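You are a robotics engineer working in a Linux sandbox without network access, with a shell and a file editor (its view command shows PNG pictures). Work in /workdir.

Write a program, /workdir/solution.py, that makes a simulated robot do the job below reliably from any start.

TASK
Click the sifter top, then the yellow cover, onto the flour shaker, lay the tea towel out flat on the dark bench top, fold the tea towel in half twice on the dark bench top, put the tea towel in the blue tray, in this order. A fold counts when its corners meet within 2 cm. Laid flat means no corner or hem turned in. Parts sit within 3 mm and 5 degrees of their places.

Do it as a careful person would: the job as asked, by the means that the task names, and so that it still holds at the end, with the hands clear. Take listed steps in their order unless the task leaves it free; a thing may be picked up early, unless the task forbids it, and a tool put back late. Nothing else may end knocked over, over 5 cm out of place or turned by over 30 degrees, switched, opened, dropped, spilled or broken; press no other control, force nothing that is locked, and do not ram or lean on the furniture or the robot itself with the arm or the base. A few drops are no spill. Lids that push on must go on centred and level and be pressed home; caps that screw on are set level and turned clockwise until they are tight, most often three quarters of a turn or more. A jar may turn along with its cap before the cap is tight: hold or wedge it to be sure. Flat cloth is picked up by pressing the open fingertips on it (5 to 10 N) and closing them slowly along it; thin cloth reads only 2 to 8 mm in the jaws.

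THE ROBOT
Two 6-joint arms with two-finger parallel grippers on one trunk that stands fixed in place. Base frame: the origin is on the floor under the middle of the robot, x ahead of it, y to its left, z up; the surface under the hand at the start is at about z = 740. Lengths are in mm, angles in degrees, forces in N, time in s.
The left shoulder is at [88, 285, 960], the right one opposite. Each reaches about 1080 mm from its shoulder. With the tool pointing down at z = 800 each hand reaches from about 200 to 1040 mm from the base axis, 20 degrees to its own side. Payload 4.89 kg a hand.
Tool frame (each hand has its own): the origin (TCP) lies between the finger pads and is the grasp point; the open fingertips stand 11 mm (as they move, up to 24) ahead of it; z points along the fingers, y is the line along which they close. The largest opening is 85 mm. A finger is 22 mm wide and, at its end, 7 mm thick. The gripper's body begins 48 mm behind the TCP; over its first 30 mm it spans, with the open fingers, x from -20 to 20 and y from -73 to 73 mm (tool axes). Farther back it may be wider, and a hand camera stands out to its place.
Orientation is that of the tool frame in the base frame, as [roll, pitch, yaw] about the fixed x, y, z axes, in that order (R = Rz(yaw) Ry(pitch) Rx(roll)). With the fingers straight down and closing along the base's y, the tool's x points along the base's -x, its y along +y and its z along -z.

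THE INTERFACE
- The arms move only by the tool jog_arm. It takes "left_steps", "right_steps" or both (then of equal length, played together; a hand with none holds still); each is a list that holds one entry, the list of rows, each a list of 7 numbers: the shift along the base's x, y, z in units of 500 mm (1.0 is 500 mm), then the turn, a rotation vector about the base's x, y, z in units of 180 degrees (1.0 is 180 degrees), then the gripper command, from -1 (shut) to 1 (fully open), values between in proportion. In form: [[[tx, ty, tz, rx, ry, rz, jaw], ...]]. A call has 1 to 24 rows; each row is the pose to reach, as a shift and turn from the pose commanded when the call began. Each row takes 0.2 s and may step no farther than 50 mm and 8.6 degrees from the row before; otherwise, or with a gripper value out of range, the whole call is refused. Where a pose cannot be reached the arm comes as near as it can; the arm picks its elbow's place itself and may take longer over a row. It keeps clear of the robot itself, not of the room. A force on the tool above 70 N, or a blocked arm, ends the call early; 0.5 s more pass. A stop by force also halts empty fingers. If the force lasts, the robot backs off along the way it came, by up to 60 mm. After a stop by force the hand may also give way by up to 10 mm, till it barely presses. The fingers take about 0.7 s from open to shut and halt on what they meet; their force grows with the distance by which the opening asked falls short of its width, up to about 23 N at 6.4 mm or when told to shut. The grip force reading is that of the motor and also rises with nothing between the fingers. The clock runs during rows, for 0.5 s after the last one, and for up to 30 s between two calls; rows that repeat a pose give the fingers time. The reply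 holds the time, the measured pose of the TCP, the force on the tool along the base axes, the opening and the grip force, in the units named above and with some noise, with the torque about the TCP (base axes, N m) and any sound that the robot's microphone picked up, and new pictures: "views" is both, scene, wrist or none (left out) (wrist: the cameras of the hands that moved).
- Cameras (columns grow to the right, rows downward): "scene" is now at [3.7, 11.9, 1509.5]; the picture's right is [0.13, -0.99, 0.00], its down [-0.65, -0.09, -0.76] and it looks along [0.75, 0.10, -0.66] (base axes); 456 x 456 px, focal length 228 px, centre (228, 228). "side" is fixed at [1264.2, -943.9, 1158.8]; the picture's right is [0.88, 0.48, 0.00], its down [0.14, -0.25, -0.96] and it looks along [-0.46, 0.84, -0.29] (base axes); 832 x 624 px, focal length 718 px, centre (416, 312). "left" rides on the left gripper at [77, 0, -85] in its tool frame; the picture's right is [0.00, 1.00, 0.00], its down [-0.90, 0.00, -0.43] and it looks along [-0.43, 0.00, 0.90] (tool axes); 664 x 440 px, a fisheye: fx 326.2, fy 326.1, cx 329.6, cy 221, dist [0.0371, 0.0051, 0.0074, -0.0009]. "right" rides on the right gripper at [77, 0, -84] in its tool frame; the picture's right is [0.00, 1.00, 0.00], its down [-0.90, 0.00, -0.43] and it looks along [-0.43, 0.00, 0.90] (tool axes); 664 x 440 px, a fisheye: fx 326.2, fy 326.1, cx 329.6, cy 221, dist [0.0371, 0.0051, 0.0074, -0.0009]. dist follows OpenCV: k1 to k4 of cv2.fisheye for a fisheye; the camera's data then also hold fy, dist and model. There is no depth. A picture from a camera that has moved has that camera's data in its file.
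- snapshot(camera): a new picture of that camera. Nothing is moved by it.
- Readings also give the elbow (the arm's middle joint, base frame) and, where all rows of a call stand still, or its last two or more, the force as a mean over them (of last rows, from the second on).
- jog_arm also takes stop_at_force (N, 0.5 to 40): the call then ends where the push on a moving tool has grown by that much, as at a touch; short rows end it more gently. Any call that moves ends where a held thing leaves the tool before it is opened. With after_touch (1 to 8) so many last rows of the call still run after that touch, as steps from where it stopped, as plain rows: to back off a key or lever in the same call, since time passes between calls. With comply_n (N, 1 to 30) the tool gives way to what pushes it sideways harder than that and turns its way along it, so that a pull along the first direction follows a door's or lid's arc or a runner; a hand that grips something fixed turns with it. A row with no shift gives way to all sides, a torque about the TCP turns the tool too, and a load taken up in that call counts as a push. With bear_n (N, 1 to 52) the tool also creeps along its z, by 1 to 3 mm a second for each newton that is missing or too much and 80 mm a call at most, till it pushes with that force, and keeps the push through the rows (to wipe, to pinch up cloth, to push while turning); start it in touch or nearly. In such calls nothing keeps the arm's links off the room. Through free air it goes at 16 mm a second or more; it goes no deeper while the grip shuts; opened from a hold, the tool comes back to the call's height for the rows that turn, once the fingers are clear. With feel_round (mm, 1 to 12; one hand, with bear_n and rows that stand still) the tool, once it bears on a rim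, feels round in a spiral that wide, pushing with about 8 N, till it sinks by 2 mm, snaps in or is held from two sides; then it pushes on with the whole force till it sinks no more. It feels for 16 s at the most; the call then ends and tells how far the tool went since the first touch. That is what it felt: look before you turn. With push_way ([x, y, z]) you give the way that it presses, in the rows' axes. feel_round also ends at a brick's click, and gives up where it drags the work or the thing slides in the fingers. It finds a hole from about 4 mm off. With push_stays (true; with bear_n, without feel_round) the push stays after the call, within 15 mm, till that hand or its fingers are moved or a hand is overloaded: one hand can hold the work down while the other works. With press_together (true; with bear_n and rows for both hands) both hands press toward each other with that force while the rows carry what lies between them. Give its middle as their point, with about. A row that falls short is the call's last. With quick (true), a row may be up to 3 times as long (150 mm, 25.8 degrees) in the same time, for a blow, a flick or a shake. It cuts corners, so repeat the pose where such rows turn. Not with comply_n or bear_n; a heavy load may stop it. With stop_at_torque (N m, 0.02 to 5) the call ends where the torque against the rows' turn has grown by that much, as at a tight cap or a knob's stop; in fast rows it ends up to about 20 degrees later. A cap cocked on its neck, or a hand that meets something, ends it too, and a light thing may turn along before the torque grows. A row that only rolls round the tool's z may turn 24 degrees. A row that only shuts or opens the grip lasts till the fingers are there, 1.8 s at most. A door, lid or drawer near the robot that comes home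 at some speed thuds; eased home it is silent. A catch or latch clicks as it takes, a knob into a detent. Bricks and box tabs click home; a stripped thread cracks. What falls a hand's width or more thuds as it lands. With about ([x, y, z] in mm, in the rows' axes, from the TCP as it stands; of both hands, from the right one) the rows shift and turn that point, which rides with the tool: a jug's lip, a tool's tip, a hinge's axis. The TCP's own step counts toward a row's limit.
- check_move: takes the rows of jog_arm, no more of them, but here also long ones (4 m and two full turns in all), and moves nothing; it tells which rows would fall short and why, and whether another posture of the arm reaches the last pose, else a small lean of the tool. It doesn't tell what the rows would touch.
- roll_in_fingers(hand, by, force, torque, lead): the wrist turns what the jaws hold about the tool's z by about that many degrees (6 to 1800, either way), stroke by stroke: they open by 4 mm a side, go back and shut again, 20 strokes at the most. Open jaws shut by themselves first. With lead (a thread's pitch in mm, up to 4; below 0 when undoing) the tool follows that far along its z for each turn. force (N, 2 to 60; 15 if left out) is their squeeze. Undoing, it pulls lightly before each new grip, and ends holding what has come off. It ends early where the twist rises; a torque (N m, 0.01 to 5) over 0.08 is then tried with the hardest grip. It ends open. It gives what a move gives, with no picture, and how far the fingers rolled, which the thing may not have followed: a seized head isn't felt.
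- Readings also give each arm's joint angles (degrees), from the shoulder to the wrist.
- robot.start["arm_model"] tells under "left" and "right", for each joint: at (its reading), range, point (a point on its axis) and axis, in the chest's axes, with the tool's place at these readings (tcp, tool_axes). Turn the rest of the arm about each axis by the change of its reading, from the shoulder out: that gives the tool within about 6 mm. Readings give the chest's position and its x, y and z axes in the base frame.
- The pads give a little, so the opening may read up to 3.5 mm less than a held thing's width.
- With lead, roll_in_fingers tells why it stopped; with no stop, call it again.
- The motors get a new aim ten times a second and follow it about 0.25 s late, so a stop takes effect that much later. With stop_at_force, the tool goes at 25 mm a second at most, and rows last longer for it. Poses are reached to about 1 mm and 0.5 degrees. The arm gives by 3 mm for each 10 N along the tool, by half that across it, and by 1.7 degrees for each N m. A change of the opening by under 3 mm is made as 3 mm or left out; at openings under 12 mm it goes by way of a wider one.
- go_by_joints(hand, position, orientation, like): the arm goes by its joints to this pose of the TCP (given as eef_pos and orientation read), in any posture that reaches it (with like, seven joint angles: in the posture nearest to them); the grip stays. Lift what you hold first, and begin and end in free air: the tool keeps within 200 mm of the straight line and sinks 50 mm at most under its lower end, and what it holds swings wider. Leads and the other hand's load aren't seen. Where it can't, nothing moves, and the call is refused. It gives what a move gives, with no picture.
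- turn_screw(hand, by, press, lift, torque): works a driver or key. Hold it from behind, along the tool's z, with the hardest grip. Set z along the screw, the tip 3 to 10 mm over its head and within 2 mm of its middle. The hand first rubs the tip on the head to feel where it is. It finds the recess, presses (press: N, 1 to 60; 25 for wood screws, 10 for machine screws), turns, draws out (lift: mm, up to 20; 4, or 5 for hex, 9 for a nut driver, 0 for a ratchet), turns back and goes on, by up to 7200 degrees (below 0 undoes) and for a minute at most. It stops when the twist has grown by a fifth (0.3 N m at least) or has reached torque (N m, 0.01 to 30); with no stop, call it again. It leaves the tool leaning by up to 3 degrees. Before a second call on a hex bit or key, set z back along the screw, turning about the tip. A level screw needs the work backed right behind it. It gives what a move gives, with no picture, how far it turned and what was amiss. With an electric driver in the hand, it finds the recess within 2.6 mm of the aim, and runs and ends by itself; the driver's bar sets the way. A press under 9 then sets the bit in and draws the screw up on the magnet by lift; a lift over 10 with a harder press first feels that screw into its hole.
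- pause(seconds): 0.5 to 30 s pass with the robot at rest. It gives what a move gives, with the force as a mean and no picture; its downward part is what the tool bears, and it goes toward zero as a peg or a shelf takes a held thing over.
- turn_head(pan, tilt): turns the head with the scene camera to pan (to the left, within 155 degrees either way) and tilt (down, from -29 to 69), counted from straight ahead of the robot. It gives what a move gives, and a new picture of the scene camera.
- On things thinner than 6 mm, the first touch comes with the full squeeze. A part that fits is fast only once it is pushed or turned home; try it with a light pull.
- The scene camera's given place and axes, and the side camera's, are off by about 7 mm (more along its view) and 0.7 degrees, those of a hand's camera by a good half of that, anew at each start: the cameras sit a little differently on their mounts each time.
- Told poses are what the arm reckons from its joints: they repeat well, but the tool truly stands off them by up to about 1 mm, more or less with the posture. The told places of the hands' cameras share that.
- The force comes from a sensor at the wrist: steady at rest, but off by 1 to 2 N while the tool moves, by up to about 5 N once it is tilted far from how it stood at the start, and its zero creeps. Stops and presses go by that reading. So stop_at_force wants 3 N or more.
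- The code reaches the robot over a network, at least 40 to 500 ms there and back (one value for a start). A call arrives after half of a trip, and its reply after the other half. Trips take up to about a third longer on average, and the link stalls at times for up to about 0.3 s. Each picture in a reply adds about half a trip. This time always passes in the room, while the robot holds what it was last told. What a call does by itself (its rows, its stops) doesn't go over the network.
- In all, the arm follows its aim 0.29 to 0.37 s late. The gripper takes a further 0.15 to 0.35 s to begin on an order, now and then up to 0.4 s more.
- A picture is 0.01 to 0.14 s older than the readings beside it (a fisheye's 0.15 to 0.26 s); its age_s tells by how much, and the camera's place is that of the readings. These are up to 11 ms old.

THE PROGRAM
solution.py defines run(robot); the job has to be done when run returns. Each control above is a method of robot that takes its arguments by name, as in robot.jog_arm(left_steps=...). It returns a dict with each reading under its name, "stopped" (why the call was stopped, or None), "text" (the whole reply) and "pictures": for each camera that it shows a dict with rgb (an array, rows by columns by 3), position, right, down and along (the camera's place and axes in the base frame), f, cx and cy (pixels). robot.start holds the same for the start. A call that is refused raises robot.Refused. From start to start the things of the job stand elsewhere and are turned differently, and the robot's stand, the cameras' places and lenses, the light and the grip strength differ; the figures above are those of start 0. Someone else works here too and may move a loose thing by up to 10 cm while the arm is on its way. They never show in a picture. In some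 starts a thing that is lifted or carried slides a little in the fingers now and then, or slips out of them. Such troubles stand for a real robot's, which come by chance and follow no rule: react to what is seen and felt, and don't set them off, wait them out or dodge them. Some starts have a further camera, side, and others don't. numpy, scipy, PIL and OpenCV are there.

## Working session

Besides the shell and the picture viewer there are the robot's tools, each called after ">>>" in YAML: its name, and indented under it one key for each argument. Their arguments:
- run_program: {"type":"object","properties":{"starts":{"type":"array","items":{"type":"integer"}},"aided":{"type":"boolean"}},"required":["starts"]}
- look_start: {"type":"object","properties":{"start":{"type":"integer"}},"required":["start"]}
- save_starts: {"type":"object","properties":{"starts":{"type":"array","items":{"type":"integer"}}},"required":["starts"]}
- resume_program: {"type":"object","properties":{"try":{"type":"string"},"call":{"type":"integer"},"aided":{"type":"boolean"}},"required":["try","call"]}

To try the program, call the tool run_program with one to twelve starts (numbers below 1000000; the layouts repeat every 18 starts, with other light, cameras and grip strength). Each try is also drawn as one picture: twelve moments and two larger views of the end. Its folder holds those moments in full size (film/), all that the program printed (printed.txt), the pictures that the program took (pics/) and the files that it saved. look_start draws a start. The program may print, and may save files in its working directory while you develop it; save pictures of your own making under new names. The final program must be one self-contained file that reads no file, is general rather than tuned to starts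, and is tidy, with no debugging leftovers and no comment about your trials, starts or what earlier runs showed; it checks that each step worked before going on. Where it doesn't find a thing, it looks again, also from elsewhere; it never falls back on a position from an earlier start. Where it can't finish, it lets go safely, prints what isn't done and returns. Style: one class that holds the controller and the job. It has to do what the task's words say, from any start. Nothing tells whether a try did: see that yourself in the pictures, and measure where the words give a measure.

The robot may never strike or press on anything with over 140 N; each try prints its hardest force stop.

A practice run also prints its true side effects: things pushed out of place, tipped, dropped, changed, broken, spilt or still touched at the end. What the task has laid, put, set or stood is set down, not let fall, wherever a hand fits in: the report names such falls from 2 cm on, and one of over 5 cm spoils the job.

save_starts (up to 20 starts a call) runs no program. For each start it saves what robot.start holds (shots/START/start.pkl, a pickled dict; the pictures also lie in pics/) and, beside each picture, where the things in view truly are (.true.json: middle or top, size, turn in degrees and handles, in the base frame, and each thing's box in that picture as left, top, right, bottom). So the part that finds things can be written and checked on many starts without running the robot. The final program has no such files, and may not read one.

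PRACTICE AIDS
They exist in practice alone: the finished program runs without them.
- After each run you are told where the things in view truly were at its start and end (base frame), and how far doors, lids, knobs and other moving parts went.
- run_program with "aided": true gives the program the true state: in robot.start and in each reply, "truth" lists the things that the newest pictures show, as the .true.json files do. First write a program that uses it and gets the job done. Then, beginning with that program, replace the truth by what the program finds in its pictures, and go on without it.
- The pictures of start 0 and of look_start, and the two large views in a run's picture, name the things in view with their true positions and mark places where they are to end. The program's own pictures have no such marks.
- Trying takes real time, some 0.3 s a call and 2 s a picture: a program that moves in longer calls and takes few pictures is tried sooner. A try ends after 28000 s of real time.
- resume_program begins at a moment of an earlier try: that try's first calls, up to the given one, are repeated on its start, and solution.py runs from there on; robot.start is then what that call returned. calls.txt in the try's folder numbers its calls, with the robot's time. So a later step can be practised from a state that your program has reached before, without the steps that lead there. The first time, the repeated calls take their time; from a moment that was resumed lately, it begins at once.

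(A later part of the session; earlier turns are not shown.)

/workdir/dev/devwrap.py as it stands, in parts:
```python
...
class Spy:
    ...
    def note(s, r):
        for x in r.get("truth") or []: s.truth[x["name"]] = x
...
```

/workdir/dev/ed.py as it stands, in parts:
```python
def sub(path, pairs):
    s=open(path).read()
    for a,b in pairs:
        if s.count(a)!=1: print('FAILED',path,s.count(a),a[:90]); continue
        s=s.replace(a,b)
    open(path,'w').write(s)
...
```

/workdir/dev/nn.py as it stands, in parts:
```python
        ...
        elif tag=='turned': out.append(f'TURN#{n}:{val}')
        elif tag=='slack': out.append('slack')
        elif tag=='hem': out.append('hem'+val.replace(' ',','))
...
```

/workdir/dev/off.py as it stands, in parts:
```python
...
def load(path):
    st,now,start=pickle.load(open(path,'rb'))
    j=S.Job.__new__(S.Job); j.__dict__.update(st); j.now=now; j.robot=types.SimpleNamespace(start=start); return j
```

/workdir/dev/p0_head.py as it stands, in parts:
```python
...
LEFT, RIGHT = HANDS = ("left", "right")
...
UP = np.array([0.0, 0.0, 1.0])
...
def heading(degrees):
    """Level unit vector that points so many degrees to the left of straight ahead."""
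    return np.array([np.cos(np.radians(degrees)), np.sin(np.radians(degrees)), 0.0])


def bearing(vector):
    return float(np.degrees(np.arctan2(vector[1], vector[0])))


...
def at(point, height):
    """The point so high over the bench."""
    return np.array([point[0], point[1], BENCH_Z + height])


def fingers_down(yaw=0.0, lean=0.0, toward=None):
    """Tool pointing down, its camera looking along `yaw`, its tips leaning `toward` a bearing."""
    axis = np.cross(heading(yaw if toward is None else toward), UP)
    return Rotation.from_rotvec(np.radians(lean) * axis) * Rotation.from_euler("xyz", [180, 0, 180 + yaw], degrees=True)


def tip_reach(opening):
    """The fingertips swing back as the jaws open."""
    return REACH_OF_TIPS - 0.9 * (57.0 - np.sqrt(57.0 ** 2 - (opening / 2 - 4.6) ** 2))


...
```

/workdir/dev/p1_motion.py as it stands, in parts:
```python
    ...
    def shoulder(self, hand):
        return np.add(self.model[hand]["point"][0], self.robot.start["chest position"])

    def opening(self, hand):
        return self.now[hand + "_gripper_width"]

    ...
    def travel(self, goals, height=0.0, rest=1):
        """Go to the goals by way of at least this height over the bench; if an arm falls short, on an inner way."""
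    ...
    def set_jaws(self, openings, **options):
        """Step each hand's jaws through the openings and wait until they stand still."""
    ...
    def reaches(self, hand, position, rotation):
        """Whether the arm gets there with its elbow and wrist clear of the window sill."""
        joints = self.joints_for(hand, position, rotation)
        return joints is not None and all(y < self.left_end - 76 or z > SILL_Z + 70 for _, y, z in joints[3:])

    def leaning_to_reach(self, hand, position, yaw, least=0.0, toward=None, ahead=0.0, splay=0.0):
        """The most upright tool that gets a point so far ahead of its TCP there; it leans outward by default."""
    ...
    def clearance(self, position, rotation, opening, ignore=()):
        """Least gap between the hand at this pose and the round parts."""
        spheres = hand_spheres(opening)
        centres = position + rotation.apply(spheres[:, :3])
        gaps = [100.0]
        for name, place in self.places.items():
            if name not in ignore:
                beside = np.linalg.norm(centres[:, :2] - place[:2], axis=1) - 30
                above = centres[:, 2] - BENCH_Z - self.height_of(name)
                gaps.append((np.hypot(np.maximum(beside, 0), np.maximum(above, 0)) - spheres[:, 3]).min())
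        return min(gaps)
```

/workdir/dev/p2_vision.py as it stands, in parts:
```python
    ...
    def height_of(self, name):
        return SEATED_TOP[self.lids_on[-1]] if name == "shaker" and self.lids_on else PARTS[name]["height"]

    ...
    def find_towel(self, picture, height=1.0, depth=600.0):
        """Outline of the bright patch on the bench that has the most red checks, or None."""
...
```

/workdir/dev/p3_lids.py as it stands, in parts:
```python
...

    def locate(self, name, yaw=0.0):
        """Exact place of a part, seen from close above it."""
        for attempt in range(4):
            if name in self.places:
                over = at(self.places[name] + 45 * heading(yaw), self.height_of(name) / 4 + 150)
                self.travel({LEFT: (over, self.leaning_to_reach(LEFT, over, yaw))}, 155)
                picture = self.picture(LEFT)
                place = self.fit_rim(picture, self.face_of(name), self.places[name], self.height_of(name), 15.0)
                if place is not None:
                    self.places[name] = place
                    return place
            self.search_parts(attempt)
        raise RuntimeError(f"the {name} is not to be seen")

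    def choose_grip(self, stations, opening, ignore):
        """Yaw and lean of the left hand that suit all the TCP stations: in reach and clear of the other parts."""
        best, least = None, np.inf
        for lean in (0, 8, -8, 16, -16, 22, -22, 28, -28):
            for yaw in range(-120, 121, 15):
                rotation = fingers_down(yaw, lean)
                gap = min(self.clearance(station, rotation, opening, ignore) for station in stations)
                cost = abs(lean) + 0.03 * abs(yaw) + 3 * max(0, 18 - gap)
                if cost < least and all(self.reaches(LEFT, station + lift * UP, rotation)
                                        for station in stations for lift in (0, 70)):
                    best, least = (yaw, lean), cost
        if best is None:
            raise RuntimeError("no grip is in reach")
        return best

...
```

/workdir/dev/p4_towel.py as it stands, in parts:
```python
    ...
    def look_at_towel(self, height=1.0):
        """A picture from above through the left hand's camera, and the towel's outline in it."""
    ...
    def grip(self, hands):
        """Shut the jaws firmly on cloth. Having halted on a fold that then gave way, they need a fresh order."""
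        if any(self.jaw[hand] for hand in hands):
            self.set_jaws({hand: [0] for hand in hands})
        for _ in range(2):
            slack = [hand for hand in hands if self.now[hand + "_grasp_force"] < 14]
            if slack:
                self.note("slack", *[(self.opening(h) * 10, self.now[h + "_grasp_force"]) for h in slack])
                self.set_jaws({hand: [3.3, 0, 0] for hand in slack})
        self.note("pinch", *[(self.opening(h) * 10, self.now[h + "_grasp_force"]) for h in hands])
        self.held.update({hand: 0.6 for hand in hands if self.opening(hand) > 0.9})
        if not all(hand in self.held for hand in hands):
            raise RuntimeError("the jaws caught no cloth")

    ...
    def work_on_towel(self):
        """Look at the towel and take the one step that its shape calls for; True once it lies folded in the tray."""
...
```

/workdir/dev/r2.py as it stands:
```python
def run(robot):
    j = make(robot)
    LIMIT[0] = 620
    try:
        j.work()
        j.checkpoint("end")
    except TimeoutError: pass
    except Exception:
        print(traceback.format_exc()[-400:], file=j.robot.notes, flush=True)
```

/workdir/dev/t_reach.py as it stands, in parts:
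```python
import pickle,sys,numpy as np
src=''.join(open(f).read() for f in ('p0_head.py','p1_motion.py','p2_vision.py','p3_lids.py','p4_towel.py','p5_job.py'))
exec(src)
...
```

View /workdir/start0/pics/000_side.png

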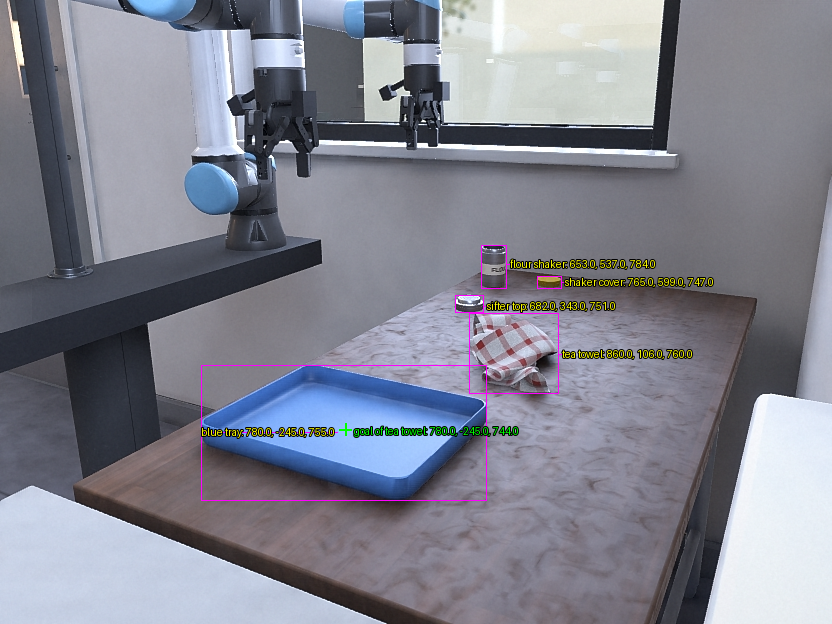

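```bash
cd /workdir/dev; cat > /tmp/e2.py <<'EOF'
from ed import *
sub('p3_lids.py', [('''    def locate(self, name, yaw=0.0):
        """Exact place of a part, seen from close above it."""
        for attempt in range(4):
            if name in self.places:
                over = at(self.places[name] + 45 * heading(yaw), self.height_of(name) / 4 + 150)
                self.travel({LEFT: (over, self.leaning_to_reach(LEFT, over, yaw))}, 155)
''','''    def viewing_pose(self, name, yaw):
        """Pose of the left hand with a part close under its camera, leaning as little as its reach allows."""
        top = at(self.places[name], self.height_of(name))
        for lean, turn in itertools.product(range(0, 45, 4), (0, 35, 70)):
            rotation = fingers_down(yaw, lean, bearing(top - self.shoulder(LEFT)) + turn)
            position = top - rotation.apply([45, 0, 150 - 0.75 * self.height_of(name)])
            if all(self.reaches(LEFT, position + lift * UP, rotation) for lift in (0, 25)):
                return position, rotation
        raise RuntimeError(f"the {name} is out of reach")

    def locate(self, name, yaw=0.0):
        """Exact place of a part, seen from close above it."""
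        for attempt in range(4):
            if name in self.places:
                self.travel({LEFT: self.viewing_pose(name, yaw)}, 155)
'''),
('for lean in (0, 8, -8, 16, -16, 22, -22, 28, -28):','for lean in (0, 8, -8, 16, -16, 22, -22, 28, -28, 34, -34):')])
sub('p1_motion.py', [('''and the round parts."""''','''and the round parts or the wall."""'''),
('        gaps = [100.0]\n','        gaps = [self.left_end + 10 - (centres[:, 1] + spheres[:, 3]).max()]\n')])
EOF
PYTHONPATH=. python3 /tmp/e2.py; ./mk.sh p0_head.py p1_motion.py p2_vision.py p3_lids.py p4_towel.py p5_job.py devwrap.py r2.py; cat > /tmp/t1.py <<'EOF'
import sys; sys.path.insert(0,'/workdir/dev')
from off import *
import glob,time
for run in ('060_start44','060_start37'):
  j=load(glob.glob(f'/workdir/runs/{run}/cp_stage0.pkl')[0])
  print(j.left_end,j.front)
  goal=j.places['shaker']+80*UP
  j.places={}
  for dy in (35,55,80,110,160,250):
    out=[]
    for x in (610,700,800,880,950,1020):
        P=at((x,j.left_end-dy),0); j.places={'sifter':P}
        t=time.time()
        try: p,R=j.viewing_pose('sifter',0); v='v%d'%np.degrees(np.arccos(-R.apply([0,0,1])[2]))
        except RuntimeError: v='v--'
        try: g=j.choose_grip([f+(3+tip_reach(60))*UP for f in (P,goal)],78,('sifter',))
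        except RuntimeError: g=None
        out.append('%4s %-11s'%(v,g)+'%.1f'%(time.time()-t))
    print(dy,' | '.join(out))
EOF
python3 /tmp/t1.py
```

```text
ok
797.5 577.5
35  v11 (75, 28)   0.2 |  v12 (75, 28)   0.3 |  v12 (75, 28)   0.3 |  v11 (75, 34)   0.6 |  v23 (75, 34)   1.2 |  v32 None       1.7
55   v7 (60, 16)   0.1 |   v8 (60, 22)   0.2 |   v7 (75, 22)   0.2 |   v7 (60, 28)   0.4 |  v20 (75, 28)   0.9 |  v31 None       1.5
80   v0 (75, 8)    0.1 |   v0 (45, 16)   0.1 |   v0 (75, 16)   0.1 |   v3 (60, 22)   0.3 |  v15 (60, 22)   0.8 |  v32 (45, 28)   1.3
110   v0 (0, 8)     0.1 |   v0 (30, 8)    0.1 |   v0 (75, 8)    0.1 |   v3 (45, 16)   0.2 |  v11 (45, 16)   0.5 |  v27 (30, 28)   1.1
160   v0 (0, 0)     0.1 |   v0 (0, 0)     0.1 |   v0 (0, 0)     0.1 |   v0 (0, 0)     0.1 |  v12 (0, 0)     0.1 |  v19 (0, 22)    0.8
250   v0 (0, 0)     0.1 |   v0 (0, 0)     0.1 |   v0 (0, 0)     0.1 |   v0 (0, 0)     0.1 |   v7 (0, 0)     0.2 |  v19 (0, 16)    0.6
696.5 575.5
35  v12 (75, 28)   0.2 |  v11 (75, 34)   0.3 |  v11 (75, 34)   0.3 |  v11 (90, 34)   0.4 |  v28 None       1.0 |  v32 None       1.5
55   v7 (75, 22)   0.2 |   v7 (60, 28)   0.2 |   v7 (75, 28)   0.2 |   v7 (60, 34)   0.4 |  v11 (60, 34)   0.8 |  v27 None       1.5
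80   v0 (75, 16)   0.2 |   v0 (60, 22)   0.2 |   v0 (75, 22)   0.2 |   v0 (90, 22)   0.2 |  v12 (60, 28)   0.6 |  v23 (60, 28)   1.1
110   v0 (75, 8)    0.1 |   v0 (45, 16)   0.1 |   v0 (60, 16)   0.1 |   v0 (60, 16)   0.1 |   v7 (75, 16)   0.3 |  v23 (45, 22)   0.9
160   v0 (0, 0)     0.1 |   v0 (0, 0)     0.1 |   v0 (15, 8)    0.1 |   v0 (15, 8)    0.1 |   v7 (30, 8)    0.1 |  v19 (15, 16)   0.5
250   v0 (0, 0)     0.1 |   v0 (0, 0)     0.1 |   v0 (0, 0)     0.1 |   v0 (0, 0)     0.1 |   v7 (0, 0)     0.1 |  v15 (0, 16)    0.5
```

```bash
cd /workdir/dev; cat > /tmp/e3.py <<'EOF'
from ed import *
sub('p4_towel.py', [('''        for _ in range(2):
            slack = [hand for hand in hands if self.now[hand + "_grasp_force"] < 14]
            if slack:
                self.note("slack", *[(self.opening(h) * 10, self.now[h + "_grasp_force"]) for h in slack])
                self.set_jaws({hand: [3.3, 0, 0] for hand in slack})
''','''        slack = [hand for hand in hands if self.now[hand + "_grasp_force"] < 14]
        if slack:
            self.note("slack", *[(self.opening(h) * 10, self.now[h + "_grasp_force"]) for h in slack])
            self.set_jaws({hand: [3.3, 0, 0] for hand in slack})
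''')])
sub('r2.py',[('620','750')])
sub('nn.py',[("        elif tag=='slack'","        elif tag=='ear': out.append('ear'+val.replace(' ',','))\n        elif tag=='end': continue\n        elif tag=='slack'")])
EOF
PYTHONPATH=. python3 /tmp/e3.py; ./mk.sh p0_head.py p1_motion.py p2_vision.py p3_lids.py p4_towel.py p5_job.py devwrap.py r2.py; python3 fake.py 2>&1 | grep -v put_in_tray | tail; python3 -m pyflakes /workdir/solution.py 2>&1 | head
cat > /tmp/t3.py <<'EOF'
import sys; sys.path.insert(0,'/workdir/dev')
from off import *
import glob
# dry run of the decision logic on saved pictures
for f in sorted(glob.glob('/workdir/runs/060_start49/*look_at_towel.pkl'))+sorted(glob.glob('/workdir/runs/060_start51/*look_at_towel.pkl')):
    d=pickle.load(open(f,'rb')); j=load(f.rsplit('/',1)[0]+'/cp_stage3.pkl'); j.note=j.checkpoint=lambda *a:None
    res=[]
    for last in ('shaken','far hem','smoothed'):
        j.lays=0; j.leeway=0; j.last_step=last; j.folds=None
        j.look_at_towel=lambda h=1:(d['pic'],j.find_towel(d['pic'],h))
        for n in ('smooth_corner','turn_round','lay_by_hem','shake_out','square_up','fold_once','fetch_back'): setattr(j,n,lambda *a:None)
        j.work_on_towel(); res.append(j.last_step)
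    print(f.split('/')[-2:],res)
EOF
python3 /tmp/t3.py
```

```text
ok
013_start0 -70.0
True
013_start2 -0.08497923242452998
  short right [883.  30. 870.] ['smooth_corner']
True
python3.13: No module named pyflakes
['060_start49', '059_l_look_at_towel.pkl'] ['shaken', 'shaken', 'shaken']
['060_start49', '089_l_look_at_towel.pkl'] ['shaken', 'shaken', 'shaken']
['060_start49', '127_l_look_at_towel.pkl'] ['far hem', 'shaken', 'shaken']
['060_start49', '148_l_look_at_towel.pkl'] ['far hem', 'near hem', 'far hem']
['060_start49', '151_l_look_at_towel.pkl'] ['far hem', 'near hem', 'far hem']
['060_start49', '168_l_look_at_towel.pkl'] ['far hem', 'smoothed', 'turned']
['060_start49', '177_l_look_at_towel.pkl'] ['shaken', 'shaken', 'shaken']
['060_start49', '197_l_look_at_towel.pkl'] ['near hem', 'near hem', 'near hem']
['060_start49', '206_l_look_at_towel.pkl'] ['near hem', 'near hem', 'near hem']
['060_start49', '225_l_look_at_towel.pkl'] ['far hem', 'far hem', 'far hem']
['060_start49', '243_l_look_at_towel.pkl'] ['far hem', 'near hem', 'far hem']
['060_start49', '252_l_look_at_towel.pkl'] ['far hem', 'turned', 'turned']
['060_start49', '270_l_look_at_towel.pkl'] ['far hem', 'near hem', 'far hem']
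['060_start49', '279_l_look_at_towel.pkl'] ['far hem', 'turned', 'turned']
['060_start49', '308_l_look_at_towel.pkl'] ['far hem', 'shaken', 'shaken']
['060_start51', '072_l_look_at_towel.pkl'] ['shaken', 'shaken', 'shaken']
['060_start51', '126_l_look_at_towel.pkl'] ['far hem', 'shaken', 'shaken']
['060_start51', '136_l_look_at_towel.pkl'] ['far hem', 'shaken', 'shaken']
['060_start51', '166_l_look_at_towel.pkl'] ['far hem', 'near hem', 'far hem']
['060_start51', '175_l_look_at_towel.pkl'] ['far hem', 'smoothed', 'turned']
['060_start51', '184_l_look_at_towel.pkl'] ['near hem', 'near hem', 'near hem']
['060_start51', '204_l_look_at_towel.pkl'] ['near hem', 'near hem', 'near hem']
['060_start51', '213_l_look_at_towel.pkl'] ['far hem', 'smoothed', 'turned']
['060_start51', '222_l_look_at_towel.pkl'] ['shaken', 'shaken', 'shaken']
['060_start51', '242_l_look_at_towel.pkl'] ['far hem', 'turned', 'turned']
['060_start51', '251_l_look_at_towel.pkl'] ['far hem', 'smoothed', 'turned']
```

>>> run_program:
  starts: [54,55,56,57,58,59,60,61,62,63,64,44]
  aided: true

```text
start 54: the program ran to its end; ended at 389 s after 192 calls; force stops 0; side effects: none; picture: runs/067_start54/film.png
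truly, at the start (base frame, mm): flour shaker middle [653.0, 537.0, 784.0], turned -114.0 degrees; sifter top middle [682.0, 343.0, 751.0], turned 150.0 degrees; shaker cover middle [765.0, 599.0, 747.0], turned 11.0 degrees; tea towel middle [860.0, 106.0, 760.0], its own corners [[804.0, 229.0, 741.0], [800.0, 120.0, 741.0], [970.0, 1.0, 741.0], [823.0, 46.0, 773.0]], 20% lying open; dark bench top top [885.0, 100.0, 740.0], turned -90.0 degrees; linen tray top [780.0, -245.0, 744.0], turned -90.0 degrees; blue tray middle [780.0, -245.0, 755.0], turned -90.0 degrees
truly, at the end (base frame, mm): flour shaker middle [653.0, 538.0, 784.0], turned -113.0 degrees; sifter top middle [653.0, 538.0, 831.0], turned 147.0 degrees; shaker cover middle [653.0, 538.0, 841.0], turned 18.0 degrees; tea towel middle [777.0, -251.0, 748.0], its own corners [[671.0, -320.0, 746.0], [676.0, -324.0, 745.0], [672.0, -325.0, 749.0], [672.0, -322.0, 748.0]], 26% lying open; dark bench top top [885.0, 100.0, 740.0], turned -90.0 degrees; linen tray top [780.0, -245.0, 744.0], turned -90.0 degrees; blue tray middle [780.0, -245.0, 755.0], turned -90.0 degrees
Done.

start 55: the program ran to its end; ended at 781 s after 312 calls; force stops 0; side effects: none; picture: runs/067_start55/film.png
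truly, at the start (base frame, mm): flour shaker middle [832.0, 403.0, 784.0], turned 114.0 degrees; sifter top middle [701.0, 624.0, 751.0], turned -149.0 degrees; shaker cover middle [743.0, 432.0, 747.0], turned -81.0 degrees; tea towel middle [831.0, 166.0, 761.0], its own corners [[798.0, 280.0, 741.0], [765.0, 195.0, 741.0], [935.0, 70.0, 741.0], [820.0, 113.0, 773.0]], 19% lying open; dark bench top top [885.0, 100.0, 740.0], turned -90.0 degrees; linen tray top [780.0, -245.0, 744.0], turned -90.0 degrees; blue tray middle [780.0, -245.0, 755.0], turned -90.0 degrees
truly, at the end (base frame, mm): flour shaker middle [925.0, 573.0, 784.0], turned 115.0 degrees; sifter top middle [925.0, 573.0, 831.0], turned -150.0 degrees; shaker cover middle [925.0, 573.0, 841.0], turned -80.0 degrees; tea towel middle [768.0, 142.0, 742.0], its own corners [[921.0, 357.0, 741.0], [610.0, 359.0, 741.0], [614.0, -74.0, 746.0], [921.0, -63.0, 741.0]], 98% lying open; dark bench top top [885.0, 100.0, 740.0], turned -90.0 degrees; linen tray top [780.0, -245.0, 744.0], turned -90.0 degrees; blue tray middle [780.0, -245.0, 755.0], turned -90.0 degrees
Trying again: the jaws caught no cloth
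Trying again: stopped in row 5 (left hand): the held thing left the tool; the commanded pose is now the measured one
Trying again: the jaws caught no cloth
Trying again: the jaws caught no cloth

start 56: the program ran to its end; ended at 862 s after 324 calls; force stops 0; side effects: none; picture: runs/067_start56/film.png
truly, at the start (base frame, mm): flour shaker middle [834.0, 428.0, 784.0], turned 172.0 degrees; sifter top middle [637.0, 635.0, 751.0], turned 76.0 degrees; shaker cover middle [740.0, 408.0, 747.0], turned -52.0 degrees; tea towel middle [920.0, 249.0, 762.0], its own corners [[906.0, 372.0, 743.0], [867.0, 278.0, 741.0], [1002.0, 139.0, 741.0], [894.0, 172.0, 769.0]], 17% lying open; dark bench top top [885.0, 200.0, 740.0], turned -90.0 degrees; linen tray top [780.0, -145.0, 744.0], turned -90.0 degrees; blue tray middle [780.0, -145.0, 755.0], turned -90.0 degrees
truly, at the end (base frame, mm): flour shaker middle [925.0, 672.0, 784.0], turned 172.0 degrees; sifter top middle [925.0, 672.0, 831.0], turned 76.0 degrees; shaker cover middle [925.0, 672.0, 841.0], turned -53.0 degrees; tea towel middle [663.0, 249.0, 749.0], its own corners [[673.0, 290.0, 741.0], [697.0, 394.0, 741.0], [591.0, 33.0, 750.0], [774.0, 83.0, 746.0]], 35% lying open; dark bench top top [885.0, 200.0, 740.0], turned -90.0 degrees; linen tray top [780.0, -145.0, 744.0], turned -90.0 degrees; blue tray middle [780.0, -145.0, 755.0], turned -90.0 degrees

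start 57: the program ran to its end; ended at 504 s after 225 calls; force stops 0; side effects: none; picture: runs/067_start57/film.png
truly, at the start (base frame, mm): flour shaker middle [643.0, 507.0, 784.0], turned -159.0 degrees; sifter top middle [865.0, 368.0, 751.0], turned -104.0 degrees; shaker cover middle [733.0, 479.0, 747.0], turned 155.0 degrees; tea towel middle [923.0, 84.0, 762.0], its own corners [[899.0, 213.0, 743.0], [865.0, 108.0, 741.0], [1016.0, -30.0, 744.0], [959.0, 55.0, 755.0]], 19% lying open; dark bench top top [885.0, 100.0, 740.0], turned -90.0 degrees; linen tray top [780.0, -245.0, 744.0], turned -90.0 degrees; blue tray middle [780.0, -245.0, 755.0], turned -90.0 degrees
truly, at the end (base frame, mm): flour shaker middle [642.0, 509.0, 784.0], turned -158.0 degrees; sifter top middle [642.0, 509.0, 831.0], turned -102.0 degrees; shaker cover middle [642.0, 509.0, 841.0], turned 155.0 degrees; tea towel middle [774.0, -248.0, 748.0], its own corners [[670.0, -322.0, 754.0], [672.0, -324.0, 755.0], [668.0, -321.0, 745.0], [667.0, -319.0, 753.0]], 27% lying open; dark bench top top [885.0, 100.0, 740.0], turned -90.0 degrees; linen tray top [780.0, -245.0, 744.0], turned -90.0 degrees; blue tray middle [780.0, -245.0, 755.0], turned -90.0 degrees
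Done.

start 58: the program ran to its end; ended at 810 s after 390 calls; force stops 0; side effects: none; picture: runs/067_start58/film.png
truly, at the start (base frame, mm): flour shaker middle [917.0, 555.0, 784.0], turned 132.0 degrees; sifter top middle [867.0, 379.0, 751.0], turned 164.0 degrees; shaker cover middle [649.0, 433.0, 747.0], turned -78.0 degrees; tea towel middle [885.0, 186.0, 762.0], its own corners [[887.0, 308.0, 741.0], [835.0, 232.0, 741.0], [954.0, 75.0, 741.0], [844.0, 107.0, 768.0]], 17% lying open; dark bench top top [885.0, 150.0, 740.0], turned -90.0 degrees; linen tray top [780.0, -195.0, 744.0], turned -90.0 degrees; blue tray middle [780.0, -195.0, 755.0], turned -90.0 degrees
truly, at the end (base frame, mm): flour shaker middle [918.0, 555.0, 784.0], turned 132.0 degrees; sifter top middle [918.0, 555.0, 831.0], turned 164.0 degrees; shaker cover middle [918.0, 555.0, 841.0], turned -78.0 degrees; tea towel middle [773.0, -201.0, 748.0], its own corners [[666.0, -276.0, 745.0], [666.0, -279.0, 746.0], [670.0, -273.0, 752.0], [673.0, -277.0, 754.0]], 26% lying open; dark bench top top [885.0, 150.0, 740.0], turned -90.0 degrees; linen tray top [781.0, -201.0, 744.0], turned -92.0 degrees; blue tray middle [781.0, -201.0, 755.0], turned -92.0 degrees
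Trying again: the left hand lost its load
Done.

start 59: the program ran to its end; ended at 674 s after 301 calls; force stops 0; side effects: none; picture: runs/067_start59/film.png
truly, at the start (base frame, mm): flour shaker middle [767.0, 394.0, 784.0], turned -124.0 degrees; sifter top middle [719.0, 564.0, 751.0], turned -1.0 degrees; shaker cover middle [632.0, 406.0, 747.0], turned -40.0 degrees; tea towel middle [910.0, 91.0, 760.0], its own corners [[813.0, 184.0, 741.0], [838.0, 86.0, 741.0], [1047.0, 33.0, 741.0], [901.0, 28.0, 750.0]], 20% lying open; dark bench top top [885.0, 100.0, 740.0], turned -90.0 degrees; linen tray top [780.0, -245.0, 744.0], turned -90.0 degrees; blue tray middle [780.0, -245.0, 755.0], turned -90.0 degrees
truly, at the end (base frame, mm): flour shaker middle [770.0, 393.0, 784.0], turned -124.0 degrees; sifter top middle [770.0, 393.0, 831.0], turned -2.0 degrees; shaker cover middle [770.0, 393.0, 841.0], turned -40.0 degrees; tea towel middle [774.0, -251.0, 748.0], its own corners [[667.0, -324.0, 745.0], [670.0, -326.0, 746.0], [664.0, -318.0, 746.0], [671.0, -324.0, 752.0]], 27% lying open; dark bench top top [885.0, 100.0, 740.0], turned -90.0 degrees; linen tray top [780.0, -245.0, 744.0], turned -90.0 degrees; blue tray middle [780.0, -245.0, 755.0], turned -90.0 degrees
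Done.

start 60: the program ran to its end; ended at 560 s after 250 calls; force stops 0; side effects: none; picture: runs/067_start60/film.png
truly, at the start (base frame, mm): flour shaker middle [741.0, 393.0, 784.0], turned 171.0 degrees; sifter top middle [726.0, 623.0, 751.0], turned -108.0 degrees; shaker cover middle [849.0, 520.0, 747.0], turned 50.0 degrees; tea towel middle [906.0, 264.0, 761.0], its own corners [[845.0, 385.0, 741.0], [844.0, 277.0, 741.0], [1022.0, 196.0, 741.0], [878.0, 199.0, 760.0]], 19% lying open; dark bench top top [885.0, 200.0, 740.0], turned -90.0 degrees; linen tray top [780.0, -145.0, 744.0], turned -90.0 degrees; blue tray middle [780.0, -145.0, 755.0], turned -90.0 degrees
truly, at the end (base frame, mm): flour shaker middle [743.0, 394.0, 784.0], turned 172.0 degrees; sifter top middle [743.0, 394.0, 831.0], turned -107.0 degrees; shaker cover middle [743.0, 394.0, 841.0], turned 52.0 degrees; tea towel middle [774.0, -150.0, 748.0], its own corners [[669.0, -224.0, 750.0], [673.0, -223.0, 748.0], [665.0, -218.0, 747.0], [667.0, -224.0, 745.0]], 26% lying open; dark bench top top [885.0, 200.0, 740.0], turned -90.0 degrees; linen tray top [780.0, -145.0, 744.0], turned -90.0 degrees; blue tray middle [780.0, -145.0, 755.0], turned -90.0 degrees
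Done.

start 61: the program ran to its end; ended at 183 s after 119 calls; force stops 0; side effects: none; picture: runs/067_start61/film.png
truly, at the start (base frame, mm): flour shaker middle [921.0, 410.0, 784.0], turned 164.0 degrees; sifter top middle [775.0, 505.0, 751.0], turned 6.0 degrees; shaker cover middle [672.0, 404.0, 747.0], turned -39.0 degrees; tea towel middle [890.0, 153.0, 762.0], its own corners [[881.0, 279.0, 743.0], [835.0, 191.0, 741.0], [973.0, 38.0, 759.0], [909.0, 105.0, 749.0]], 20% lying open; dark bench top top [885.0, 100.0, 740.0], turned -90.0 degrees; linen tray top [780.0, -245.0, 744.0], turned -90.0 degrees; blue tray middle [780.0, -245.0, 755.0], turned -90.0 degrees
truly, at the end (base frame, mm): flour shaker middle [921.0, 410.0, 784.0], turned 164.0 degrees; sifter top middle [779.0, 508.0, 751.0], turned 9.0 degrees; shaker cover middle [672.0, 404.0, 747.0], turned -39.0 degrees; tea towel middle [890.0, 153.0, 762.0], its own corners [[881.0, 279.0, 743.0], [835.0, 191.0, 741.0], [973.0, 38.0, 759.0], [909.0, 105.0, 749.0]], 20% lying open; dark bench top top [885.0, 100.0, 740.0], turned -90.0 degrees; linen tray top [780.0, -245.0, 744.0], turned -90.0 degrees; blue tray middle [780.0, -245.0, 755.0], turned -90.0 degrees
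Trying again: the left hand lost its load
Trying again: the sifter is not to be seen
Trying again: the sifter is not to be seen
Trying again: the sifter is not to be seen
Trying again: the sifter is not to be seen
Not done: click the sifter top on; click the cover on; make room for the towel; lay out, fold and put away the towel; stand the shaker back

start 62: the program ran to its end; ended at 489 s after 238 calls; force stops 0; side effects: none; picture: runs/067_start62/film.png
truly, at the start (base frame, mm): flour shaker middle [740.0, 505.0, 784.0], turned -53.0 degrees; sifter top middle [847.0, 653.0, 751.0], turned -52.0 degrees; shaker cover middle [726.0, 636.0, 747.0], turned -70.0 degrees; tea towel middle [880.0, 198.0, 762.0], its own corners [[869.0, 319.0, 741.0], [824.0, 225.0, 741.0], [948.0, 86.0, 741.0], [873.0, 159.0, 779.0]], 19% lying open; dark bench top top [885.0, 200.0, 740.0], turned -90.0 degrees; linen tray top [780.0, -145.0, 744.0], turned -90.0 degrees
truly, at the end (base frame, mm): flour shaker middle [739.0, 510.0, 784.0], turned -53.0 degrees; sifter top middle [739.0, 510.0, 831.0], turned -52.0 degrees; shaker cover middle [739.0, 510.0, 841.0], turned -71.0 degrees; tea towel middle [775.0, -144.0, 748.0], its own corners [[671.0, -221.0, 745.0], [671.0, -220.0, 747.0], [670.0, -215.0, 750.0], [673.0, -217.0, 753.0]], 26% lying open; dark bench top top [885.0, 200.0, 740.0], turned -90.0 degrees; linen tray top [780.0, -145.0, 744.0], turned -90.0 degrees; blue tray middle [780.0, -145.0, 755.0], turned -90.0 degrees
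Trying again: the right hand lost its load
Done.

start 63: the program ran to its end; ended at 690 s after 297 calls; force stops 0; side effects: none; picture: runs/067_start63/film.png
truly, at the start (base frame, mm): flour shaker middle [853.0, 474.0, 784.0], turned 178.0 degrees; sifter top middle [680.0, 530.0, 751.0], turned -69.0 degrees; shaker cover middle [701.0, 247.0, 747.0], turned 78.0 degrees; tea towel middle [860.0, 67.0, 761.0], its own corners [[828.0, 194.0, 741.0], [804.0, 98.0, 741.0], [955.0, -36.0, 754.0], [839.0, 29.0, 776.0]], 18% lying open; linen tray top [780.0, -245.0, 744.0], turned -90.0 degrees; blue tray middle [780.0, -245.0, 755.0], turned -90.0 degrees
truly, at the end (base frame, mm): flour shaker middle [853.0, 476.0, 784.0], turned 179.0 degrees; sifter top middle [853.0, 476.0, 832.0], turned -68.0 degrees; shaker cover middle [853.0, 476.0, 842.0], turned 79.0 degrees; tea towel middle [774.0, -249.0, 748.0], its own corners [[667.0, -322.0, 745.0], [669.0, -320.0, 747.0], [669.0, -326.0, 747.0], [678.0, -325.0, 750.0]], 27% lying open; dark bench top top [885.0, 100.0, 740.0], turned -90.0 degrees; linen tray top [780.0, -245.0, 744.0], turned -90.0 degrees; blue tray middle [780.0, -245.0, 755.0], turned -90.0 degrees
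Done.

start 64: the program ran to its end; ended at 777 s after 372 calls; force stops 0; side effects: none; picture: runs/067_start64/film.png
truly, at the start (base frame, mm): flour shaker middle [792.0, 511.0, 784.0], turned 47.0 degrees; sifter top middle [760.0, 381.0, 751.0], turned 56.0 degrees; shaker cover middle [763.0, 614.0, 747.0], turned 111.0 degrees; tea towel middle [884.0, 168.0, 760.0], its own corners [[858.0, 279.0, 741.0], [831.0, 192.0, 741.0], [988.0, 59.0, 741.0], [870.0, 111.0, 766.0]], 18% lying open; dark bench top top [885.0, 100.0, 740.0], turned -90.0 degrees; linen tray top [780.0, -245.0, 744.0], turned -90.0 degrees; blue tray middle [780.0, -245.0, 755.0], turned -90.0 degrees
truly, at the end (base frame, mm): flour shaker middle [924.0, 575.0, 784.0], turned 48.0 degrees; sifter top middle [924.0, 575.0, 831.0], turned 57.0 degrees; shaker cover middle [924.0, 575.0, 841.0], turned 111.0 degrees; tea towel middle [761.0, 157.0, 741.0], its own corners [[607.0, -59.0, 746.0], [919.0, -56.0, 741.0], [914.0, 315.0, 743.0], [604.0, 313.0, 747.0]], 94% lying open; dark bench top top [885.0, 100.0, 740.0], turned -90.0 degrees; linen tray top [780.0, -245.0, 744.0], turned -90.0 degrees; blue tray middle [780.0, -245.0, 755.0], turned -90.0 degrees

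start 44: the program ran to its end; ended at 815 s after 370 calls; force stops 0; side effects: none; picture: runs/067_start44/film.png
truly, at the start (base frame, mm): flour shaker middle [740.0, 505.0, 784.0], turned -53.0 degrees; sifter top middle [847.0, 653.0, 751.0], turned -52.0 degrees; shaker cover middle [726.0, 636.0, 747.0], turned -70.0 degrees; tea towel middle [880.0, 198.0, 762.0], its own corners [[869.0, 319.0, 741.0], [824.0, 225.0, 741.0], [948.0, 86.0, 741.0], [873.0, 159.0, 779.0]], 19% lying open; linen tray top [780.0, -145.0, 744.0], turned -90.0 degrees; blue tray middle [780.0, -145.0, 755.0], turned -90.0 degrees
truly, at the end (base frame, mm): flour shaker middle [742.0, 506.0, 784.0], turned -55.0 degrees; sifter top middle [742.0, 506.0, 831.0], turned -54.0 degrees; shaker cover middle [742.0, 506.0, 841.0], turned -72.0 degrees; tea towel middle [773.0, -152.0, 748.0], its own corners [[668.0, -227.0, 748.0], [668.0, -228.0, 745.0], [670.0, -224.0, 755.0], [667.0, -224.0, 753.0]], 27% lying open; dark bench top top [885.0, 200.0, 740.0], turned -90.0 degrees; linen tray top [780.0, -145.0, 744.0], turned -90.0 degrees; blue tray middle [780.0, -145.0, 755.0], turned -90.0 degrees
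Trying again: the jaws caught no cloth
Done.
```

```bash
cd /workdir/dev; python3 nn.py 067
```

```text
44: L#59(.19) T#70:327 T#84:444 !the jaws caught no cloth#89 L#94(.44) T#106:418 T#120:415 str106,taut,461 L#139(.33) slack T#151:414 T#165:321 T#179:444 str68,taut,419 L#198(.54) T#209:408 slack T#224:398 str114,taut,406 L#243(.52) hem7,-1 str59,taut,348 laid#263:355 L#266(.79) hem6,-1 str36,taut,343 laid#286:437 L0#295(.99 [311,434,310,433] 8 2 h12 [314 422 312 429]) L1#311(.48 [430,148,436,153] 13 -12 h29 g[2,10,428,428,434,434]) L2#336(.26 [217,156,215,156] 3 -5 h15 g[2,4,6,7,11,13]) TRAY#355(.27 [217,156,214,156] 5 h19 g[3,3,5,7,9,10]) END t=815 r2646
54: L#59(.20) T#70:451 str62,taut,466 L#89(.49) hem10,-1 str24,-,386 laid#108:436 L0#117(1 [314,430,315,437] 5 -5 h8 [313 422 311 436]) L1#133(.51 [437,154,426,157] 8 -6 h17 g[6,16,424,429,436,441]) L2#158(.26 [217,161,218,159] 6 -1 h20 g[2,4,7,7,7,9]) TRAY#177(.26 [219,158,220,160] 4 h24 g[3,3,5,5,5,6]) END t=389 r1194
55: L#70(.19) !the jaws caught no cloth#75 L#80(.19) T#91:391 T#105:373 slack !again#111 str144,taut,353 L#132(.51) !stopped in row 5 (left hand): the held thing l#137 L#144(.51) !the jaws caught no cloth#149 L#154(.55) T#165:373 T#179:437 !the jaws caught no cloth#184 L#189(.60) T#201:429 T#215:374 str131,taut,381 L#234(.70) T#245:391 T#259:410 !again#264 str103,taut,430 L#285(.54) hem5,-1 laid#303:433 L#312(.98 [313,437,316,434] 9 -6 h16 [311 433 307 420])
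56: L#59(.17) T#70:420 T#84:444 str72,taut,458 L#103(.43) T#114:452 str61,taut,462 L#133(.52) hem8,-1 slack str53,taut,359 laid#154:305 L#157(.67) hem6,-1 slack str39,taut,335 laid#178:302 L#181(.63) hem4,-1 slack laid#200:368 L#203(.61) slack T#219:434 T#233:360 !again#241 T#254:360 !again#259 str154,taut,350 L#280(.35) T#291:365 T#305:369 str151,taut,386 L#324(.35)
57: L#59(.19) T#70:422 T#84:449 str64,taut,473 L#103(.46) hem5,-1 str24,-,388 laid#122:438 L#131(.99 [312,423,313,440] 20 3 h21 [313 402 308 437]) ear2,20 L0#141(1 [312,427,314,438] 5 6 h10 [313 431 311 436]) L0#150(.99 [311,431,312,434] 3 -4 h8 [315 433 313 437]) L1#166(.51 [434,156,433,156] 6 -5 h13 g[4,19,423,423,434,434]) L2#191(.26 [217,160,215,159] 3 -3 h17 g[4,5,9,10,13,16]) TRAY#210(.27 [217,159,212,157] 4 h19 g[3,4,7,8,9,11]) END t=504 r1381
58: L#53(.17) T#64:422 T#78:460 str55,taut,467 L#97(.58) hem10,-1 slack str40,taut,333 laid#118:408 L#128(.42) slack T#140:469 !again#145 str46,-,485 L#165(.48) T#176:410 !the left hand lost its load#187 L#192(.31) T#203:369 T#217:394 slack !again#227 str121,taut,405 L#248(.58) hem6,-1 str49,taut,340 laid#268:432 L#277(1 [312,432,314,431] 15 -5 h12 [295 412 311 434]) ear1,15 L#287(1 [312,432,314,434] 17 -5 h16 [293 408 311 434]) TURN#287:[1,17,2,4] L#302(.97 [308,436,302,435] 3 -1 h10 [302 430 304 432]) hem6,-1 laid#320:437 L0#329(1 [315,436,317,438] 6 -2 h8 [310 435 314 433]) L1#345(.50 [444,152,433,158] 10 11 h15 g[2,7,433,433,435,435]) L2#370(.26 [216,158,210,159] 2 -4 h16 g[3,5,9,11,11,11]) TRAY#389(.26 [216,159,214,161] 4 h20 g[3,5,8,9,10,11]) END t=810 r2550
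59: L#59(.20) T#70:429 slack T#85:452 str67,taut,462 L#104(.39) slack T#116:456 str59,taut,475 L#135(.51) hem8,-1 str33,taut,367 laid#155:436 L#164(.96 [312,411,309,439] 13 -1 h20 [313 393 272 434]) ear2,13 L#174(.96 [313,412,307,439] 12 1 h15 [313 394 274 434]) TURN#174:[2,2,12,6] L#189(.95 [299,438,309,416] 18 5 h21 [310 410 261 432]) hem7,-1 laid#207:430 L0#216(.98 [311,436,312,431] 11 8 h13 [314 433 307 422]) L0#225(.99 [312,436,312,430] 4 0 h9 [314 435 312 433]) L1#241(.51 [432,156,429,157] 7 3 h15 g[3,10,434,435,436,437]) slack L2#267(.27 [217,159,218,155] 3 1 h15 g[3,6,6,8,9,12]) TRAY#286(.27 [219,160,215,160] 3 h21 g[3,6,6,8,10,11]) END t=674 r2048
60: L#59(.19) slack T#71:332 T#85:434 str78,taut,445 L#104(.53) hem9,-1 str45,taut,368 laid#124:437 L#133(.95 [309,422,311,430] 28 -9 h23 [283 371 309 419]) TURN#133:[5,3,28,5] L#148(.89) hem4,-1 laid#166:434 L0#175(1 [315,437,315,437] 7 -3 h10 [311 436 313 430]) L1#191(.50 [446,150,433,158] 13 -9 h21 g[8,13,426,434,437,445]) L2#216(.25 [213,158,220,158] 7 2 h23 g[5,6,7,8,8,9]) TRAY#235(.26 [221,159,212,156] 5 h27 g[4,5,6,6,7,9]) END t=560 r1530
61: !the left hand lost its load#15 !the sifter is not to be seen#39 !the sifter is not to be seen#65 !the sifter is not to be seen#91 !the sifter is not to be seen#117 END t=183 r296
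62: L#59(.19) T#70:394 T#84:440 str73,taut,466 !the right hand lost its load#95 L#106(.16) T#117:455 str60,-,485 L#135(.59) hem3,-1 slack laid#154:437 L0#163(1 [312,433,318,436] 9 -5 h11 [307 435 309 429]) L1#179(.50 [441,156,427,156] 8 10 h14 g[3,6,433,435,436,438]) L2#204(.26 [218,160,211,157] 2 -4 h14 g[1,4,5,5,7,7]) TRAY#223(.26 [218,161,216,161] 8 h17 g[2,4,5,7,7,9]) END t=489 r1439
63: L#59(.18) T#70:400 !again#78 slack T#92:389 str126,taut,414 L#111(.53) hem10,-1 str52,taut,367 laid#131:275 L#134(.65) T#145:367 T#159:367 str142,taut,366 L#178(.66) hem5,-1 laid#196:431 L#205(1 [317,435,314,435] 12 2 h15 [309 432 313 403]) ear1,8 ear2,12 L0#222(.98 [315,424,311,433] 8 2 h15 [305 432 310 415]) L1#238(.50 [429,158,432,157] 9 15 h20 g[17,18,407,419,424,436]) L2#263(.26 [217,158,216,162] 4 0 h15 g[3,5,7,8,8,9]) TRAY#282(.27 [216,157,214,158] 4 h20 g[3,4,6,9,10,12]) END t=689 r2105
64: L#59(.18) T#70:370 !again#78 T#91:356 slack !again#100 T#113:393 str118,taut,415 L#132(.49) hem10,-1 slack str50,taut,332 laid#153:374 L#156(.71) hem9,-1 str36,-,343 laid#175:456 L#178(.58) T#189:433 T#203:400 str117,taut,416 L#222(.49) hem3,-1 str32,taut,359 laid#242:413 L#251(.89) TURN#251:[0,34,8,4] L#266(.90) hem6,-1 str21,taut,369 laid#286:406 L#295(.93 [316,404,318,404] 4 2 h11 [311 376 308 365]) hem3,-1 str15,taut,373 laid#315:402 L#318(.82) ear2,8 L#328(.83) TURN#328:[5,5,5,5] L#343(.90) hem4,-1 str17,taut,371 laid#363:406 L#372(.94 [315,405,317,407] 4 0 h9 [312 371 310 372])
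```

```bash
cd /workdir/dev; cut -c1-220 /workdir/runs/067_start61/log.txt | sed -n 8,40p; ls /workdir/runs/067_start61/*.pkl | head -20; cat pv.py
```

```text
8 snapshot {'camera': 'left'} survey>picture>picture
9 t=16.7 take_part>locate>travel {} | l [816.9, 499.4, 894.8] F[0.0, 0.3, 0.3] w85.2 g0.0 
10 snapshot {'camera': 'left'} locate>picture>picture
11 t=19.0 click_on>take_part>travel {} | l [774.6, 503.8, 836.9] F[-0.6, -0.2, 0.3] w78.4 g0.0 
12 snapshot {'camera': 'left'} take_part>picture>picture
13 t=23.4 <lambda>>click_on>take_part {'stop_at_force': 8} | l [774.9, 503.7, 761.7] F[0.0, 0.2, 0.5] w78.4 g0.0 
14 t=25.6 click_on>take_part>set_jaws {} | l [775.0, 503.8, 761.9] F[0.1, 0.5, 0.7] w59.2 g44.0 
15 t=27.1 <lambda>>click_on>seat_lid {} | l [774.5, 503.5, 894.9] F[0.0, -0.4, 0.0] w46.4 g1.6 ['heard: thud', 'stopped in row 3 (left hand): the held thing left the tool; the commanded pose is now the measured one']
16 t=29.1 let_part_go>let_go>set_jaws {} | l [774.2, 503.3, 895.1] F[-0.1, -0.2, -0.2] w78.0 g0.1 
17 t=30.2 persist>let_part_go {} | l [774.2, 503.3, 895.1] F[-0.4, -0.1, -0.1] w78.0 g0.0 
18 t=32.4 locate>search_parts>travel {} | l [740.2, 445.4, 1080.2] F[-0.1, 0.0, -0.2] w78.0 g0.0 
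19 snapshot {'camera': 'left'} search_parts>picture>picture
20 t=35.0 locate>search_parts>travel {} | l [739.7, 265.2, 1079.6] F[-0.1, 0.2, 0.5] w78.0 g0.1 
21 snapshot {'camera': 'left'} search_parts>picture>picture
22 t=38.5 take_part>locate>travel {} | l [825.0, 506.3, 895.5] F[0.2, 0.0, -0.1] w78.0 g0.0 
23 snapshot {'camera': 'left'} locate>picture>picture
24 t=41.1 locate>search_parts>travel {} | l [799.7, 445.6, 1080.2] F[-0.2, 0.1, 0.2] w78.0 g0.0 
25 snapshot {'camera': 'left'} search_parts>picture>picture
26 t=43.7 locate>search_parts>travel {} | l [799.7, 295.3, 1079.8] F[-0.1, 0.3, 0.2] w78.0 g0.1 
27 snapshot {'camera': 'left'} search_parts>picture>picture
28 t=47.1 take_part>locate>travel {} | l [822.4, 504.6, 895.7] F[0.3, -0.2, -0.1] w78.0 g0.1 
29 snapshot {'camera': 'left'} locate>picture>picture
30 t=50.0 locate>search_parts>travel {} | l [700.5, 445.2, 1079.7] F[0.1, 0.2, 0.0] w78.0 g0.0 
31 snapshot {'camera': 'left'} search_parts>picture>picture
32 t=53.4 locate>search_parts>travel {} | l [699.7, 95.3, 1079.8] F[-0.2, 0.0, 0.1] w78.0 g0.1 
33 snapshot {'camera': 'left'} search_parts>picture>picture
34 t=57.6 take_part>locate>travel {} | l [822.9, 506.3, 895.8] F[0.1, 0.1, 0.0] w78.0 g0.1 
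35 snapshot {'camera': 'left'} locate>picture>picture
36 t=60.4 locate>search_parts>travel {} | l [740.2, 445.3, 1080.2] F[-0.1, -0.2, 0.3] w78.0 g0.1 
37 snapshot {'camera': 'left'} search_parts>picture>picture
38 t=63.0 locate>search_parts>travel {} | l [739.6, 265.3, 1080.0] F[0.7, 0.2, 0.3] w78.0 g0.0 
39 snapshot {'camera': 'left'} search_parts>picture>picture
40 t=64.7 let_part_go>let_go>set_jaws {} | l [739.6, 265.4, 1080.0] F[0.5, 0.3, 0.4] w78.0 g0.1 
/workdir/runs/067_start61/002_l_survey.pkl
/workdir/runs/067_start61/003_r_survey.pkl
/workdir/runs/067_start61/005_l_survey.pkl
/workdir/runs/067_start61/006_r_survey.pkl
/workdir/runs/067_start61/008_l_survey.pkl
/workdir/runs/067_start61/010_l_locate.pkl
/workdir/runs/067_start61/012_l_take_part.pkl
/workdir/runs/067_start61/019_l_search_parts.pkl
/workdir/runs/067_start61/021_l_search_parts.pkl
/workdir/runs/067_start61/023_l_locate.pkl
/workdir/runs/067_start61/025_l_search_parts.pkl
/workdir/runs/067_start61/027_l_search_parts.pkl
/workdir/runs/067_start61/029_l_locate.pkl
/workdir/runs/067_start61/031_l_search_parts.pkl
/workdir/runs/067_start61/033_l_search_parts.pkl
/workdir/runs/067_start61/035_l_locate.pkl
/workdir/runs/067_start61/037_l_search_parts.pkl
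/workdir/runs/067_start61/039_l_search_parts.pkl
/workdir/runs/067_start61/043_l_locate.pkl
/workdir/runs/067_start61/045_l_search_parts.pkl
import sys,glob,pickle,cv2,numpy as np
sys.path.insert(0,'/workdir/dev')
from geo import ortho
def tile(f,box,res=1.0,z=742,mark=True):
    d=pickle.load(open(f,'rb')); p=d['pic']
    im=ortho(p,*box,z,res)[:,:,::-1].copy()
    t=d['truth'].get('tea towel')
    if t and mark:
        for k,c in enumerate(t["own_corners"]): cv2.circle(im,(int((box[3]-c[1])/res),int((box[1]-c[0])/res)),2,(0,200,0) if k%2==0 else (255,0,0),-1)
    cv2.putText(im,f.split('/')[-2][4:]+' '+f.split('/')[-1][:-4],(3,14),0,0.45,(0,255,255),1)
    return im
def sheet(ims,cols,out='/workdir/tmp/a.png'):
    while len(ims)%cols: ims.append(ims[0]*0)
    cv2.imwrite(out,np.vstack([np.hstack(ims[i:i+cols]) for i in range(0,len(ims),cols)]))
if __name__=='__main__':
    cols=int(sys.argv[1]); res=float(sys.argv[2]); box=[int(x) for x in sys.argv[3].split(',')]
    fs=[f for a in sys.argv[4:] for f in sorted(glob.glob('/workdir/runs/'+a+'.pkl'))]
    sheet([tile(f,box,res) for f in fs],cols)
```

```bash
cd /workdir/dev; python3 - <<'EOF'
import pickle,cv2,numpy as np
ims=[pickle.load(open(f'/workdir/runs/067_start61/{n}.pkl','rb'))['pic']['rgb'][:,:,::-1] for n in ('010_l_locate','023_l_locate')]
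cv2.imwrite('/workdir/tmp/a.png',np.hstack([cv2.resize(i[40:240,230:430],None,fx=3,fy=3,interpolation=cv2.INTER_CUBIC) for i in ims]))
for n in ('010_l_locate','023_l_locate'): print(pickle.load(open(f'/workdir/runs/067_start61/{n}.pkl','rb'))['truth']['sifter top'])
EOF
```

```text
{'name': 'sifter top', 'centre': [775.0, 505.0, 751.0], 'size': [60.0, 60.0, 22.0], 'yaw': 6.0, 'tilt': 0, 'foot_top_z': [740.0, 762.0]}
{'name': 'sifter top', 'centre': [779.0, 508.0, 751.0], 'size': [60.0, 60.0, 22.0], 'yaw': 9.0, 'tilt': 180, 'foot_top_z': [740.0, 762.0]}
```

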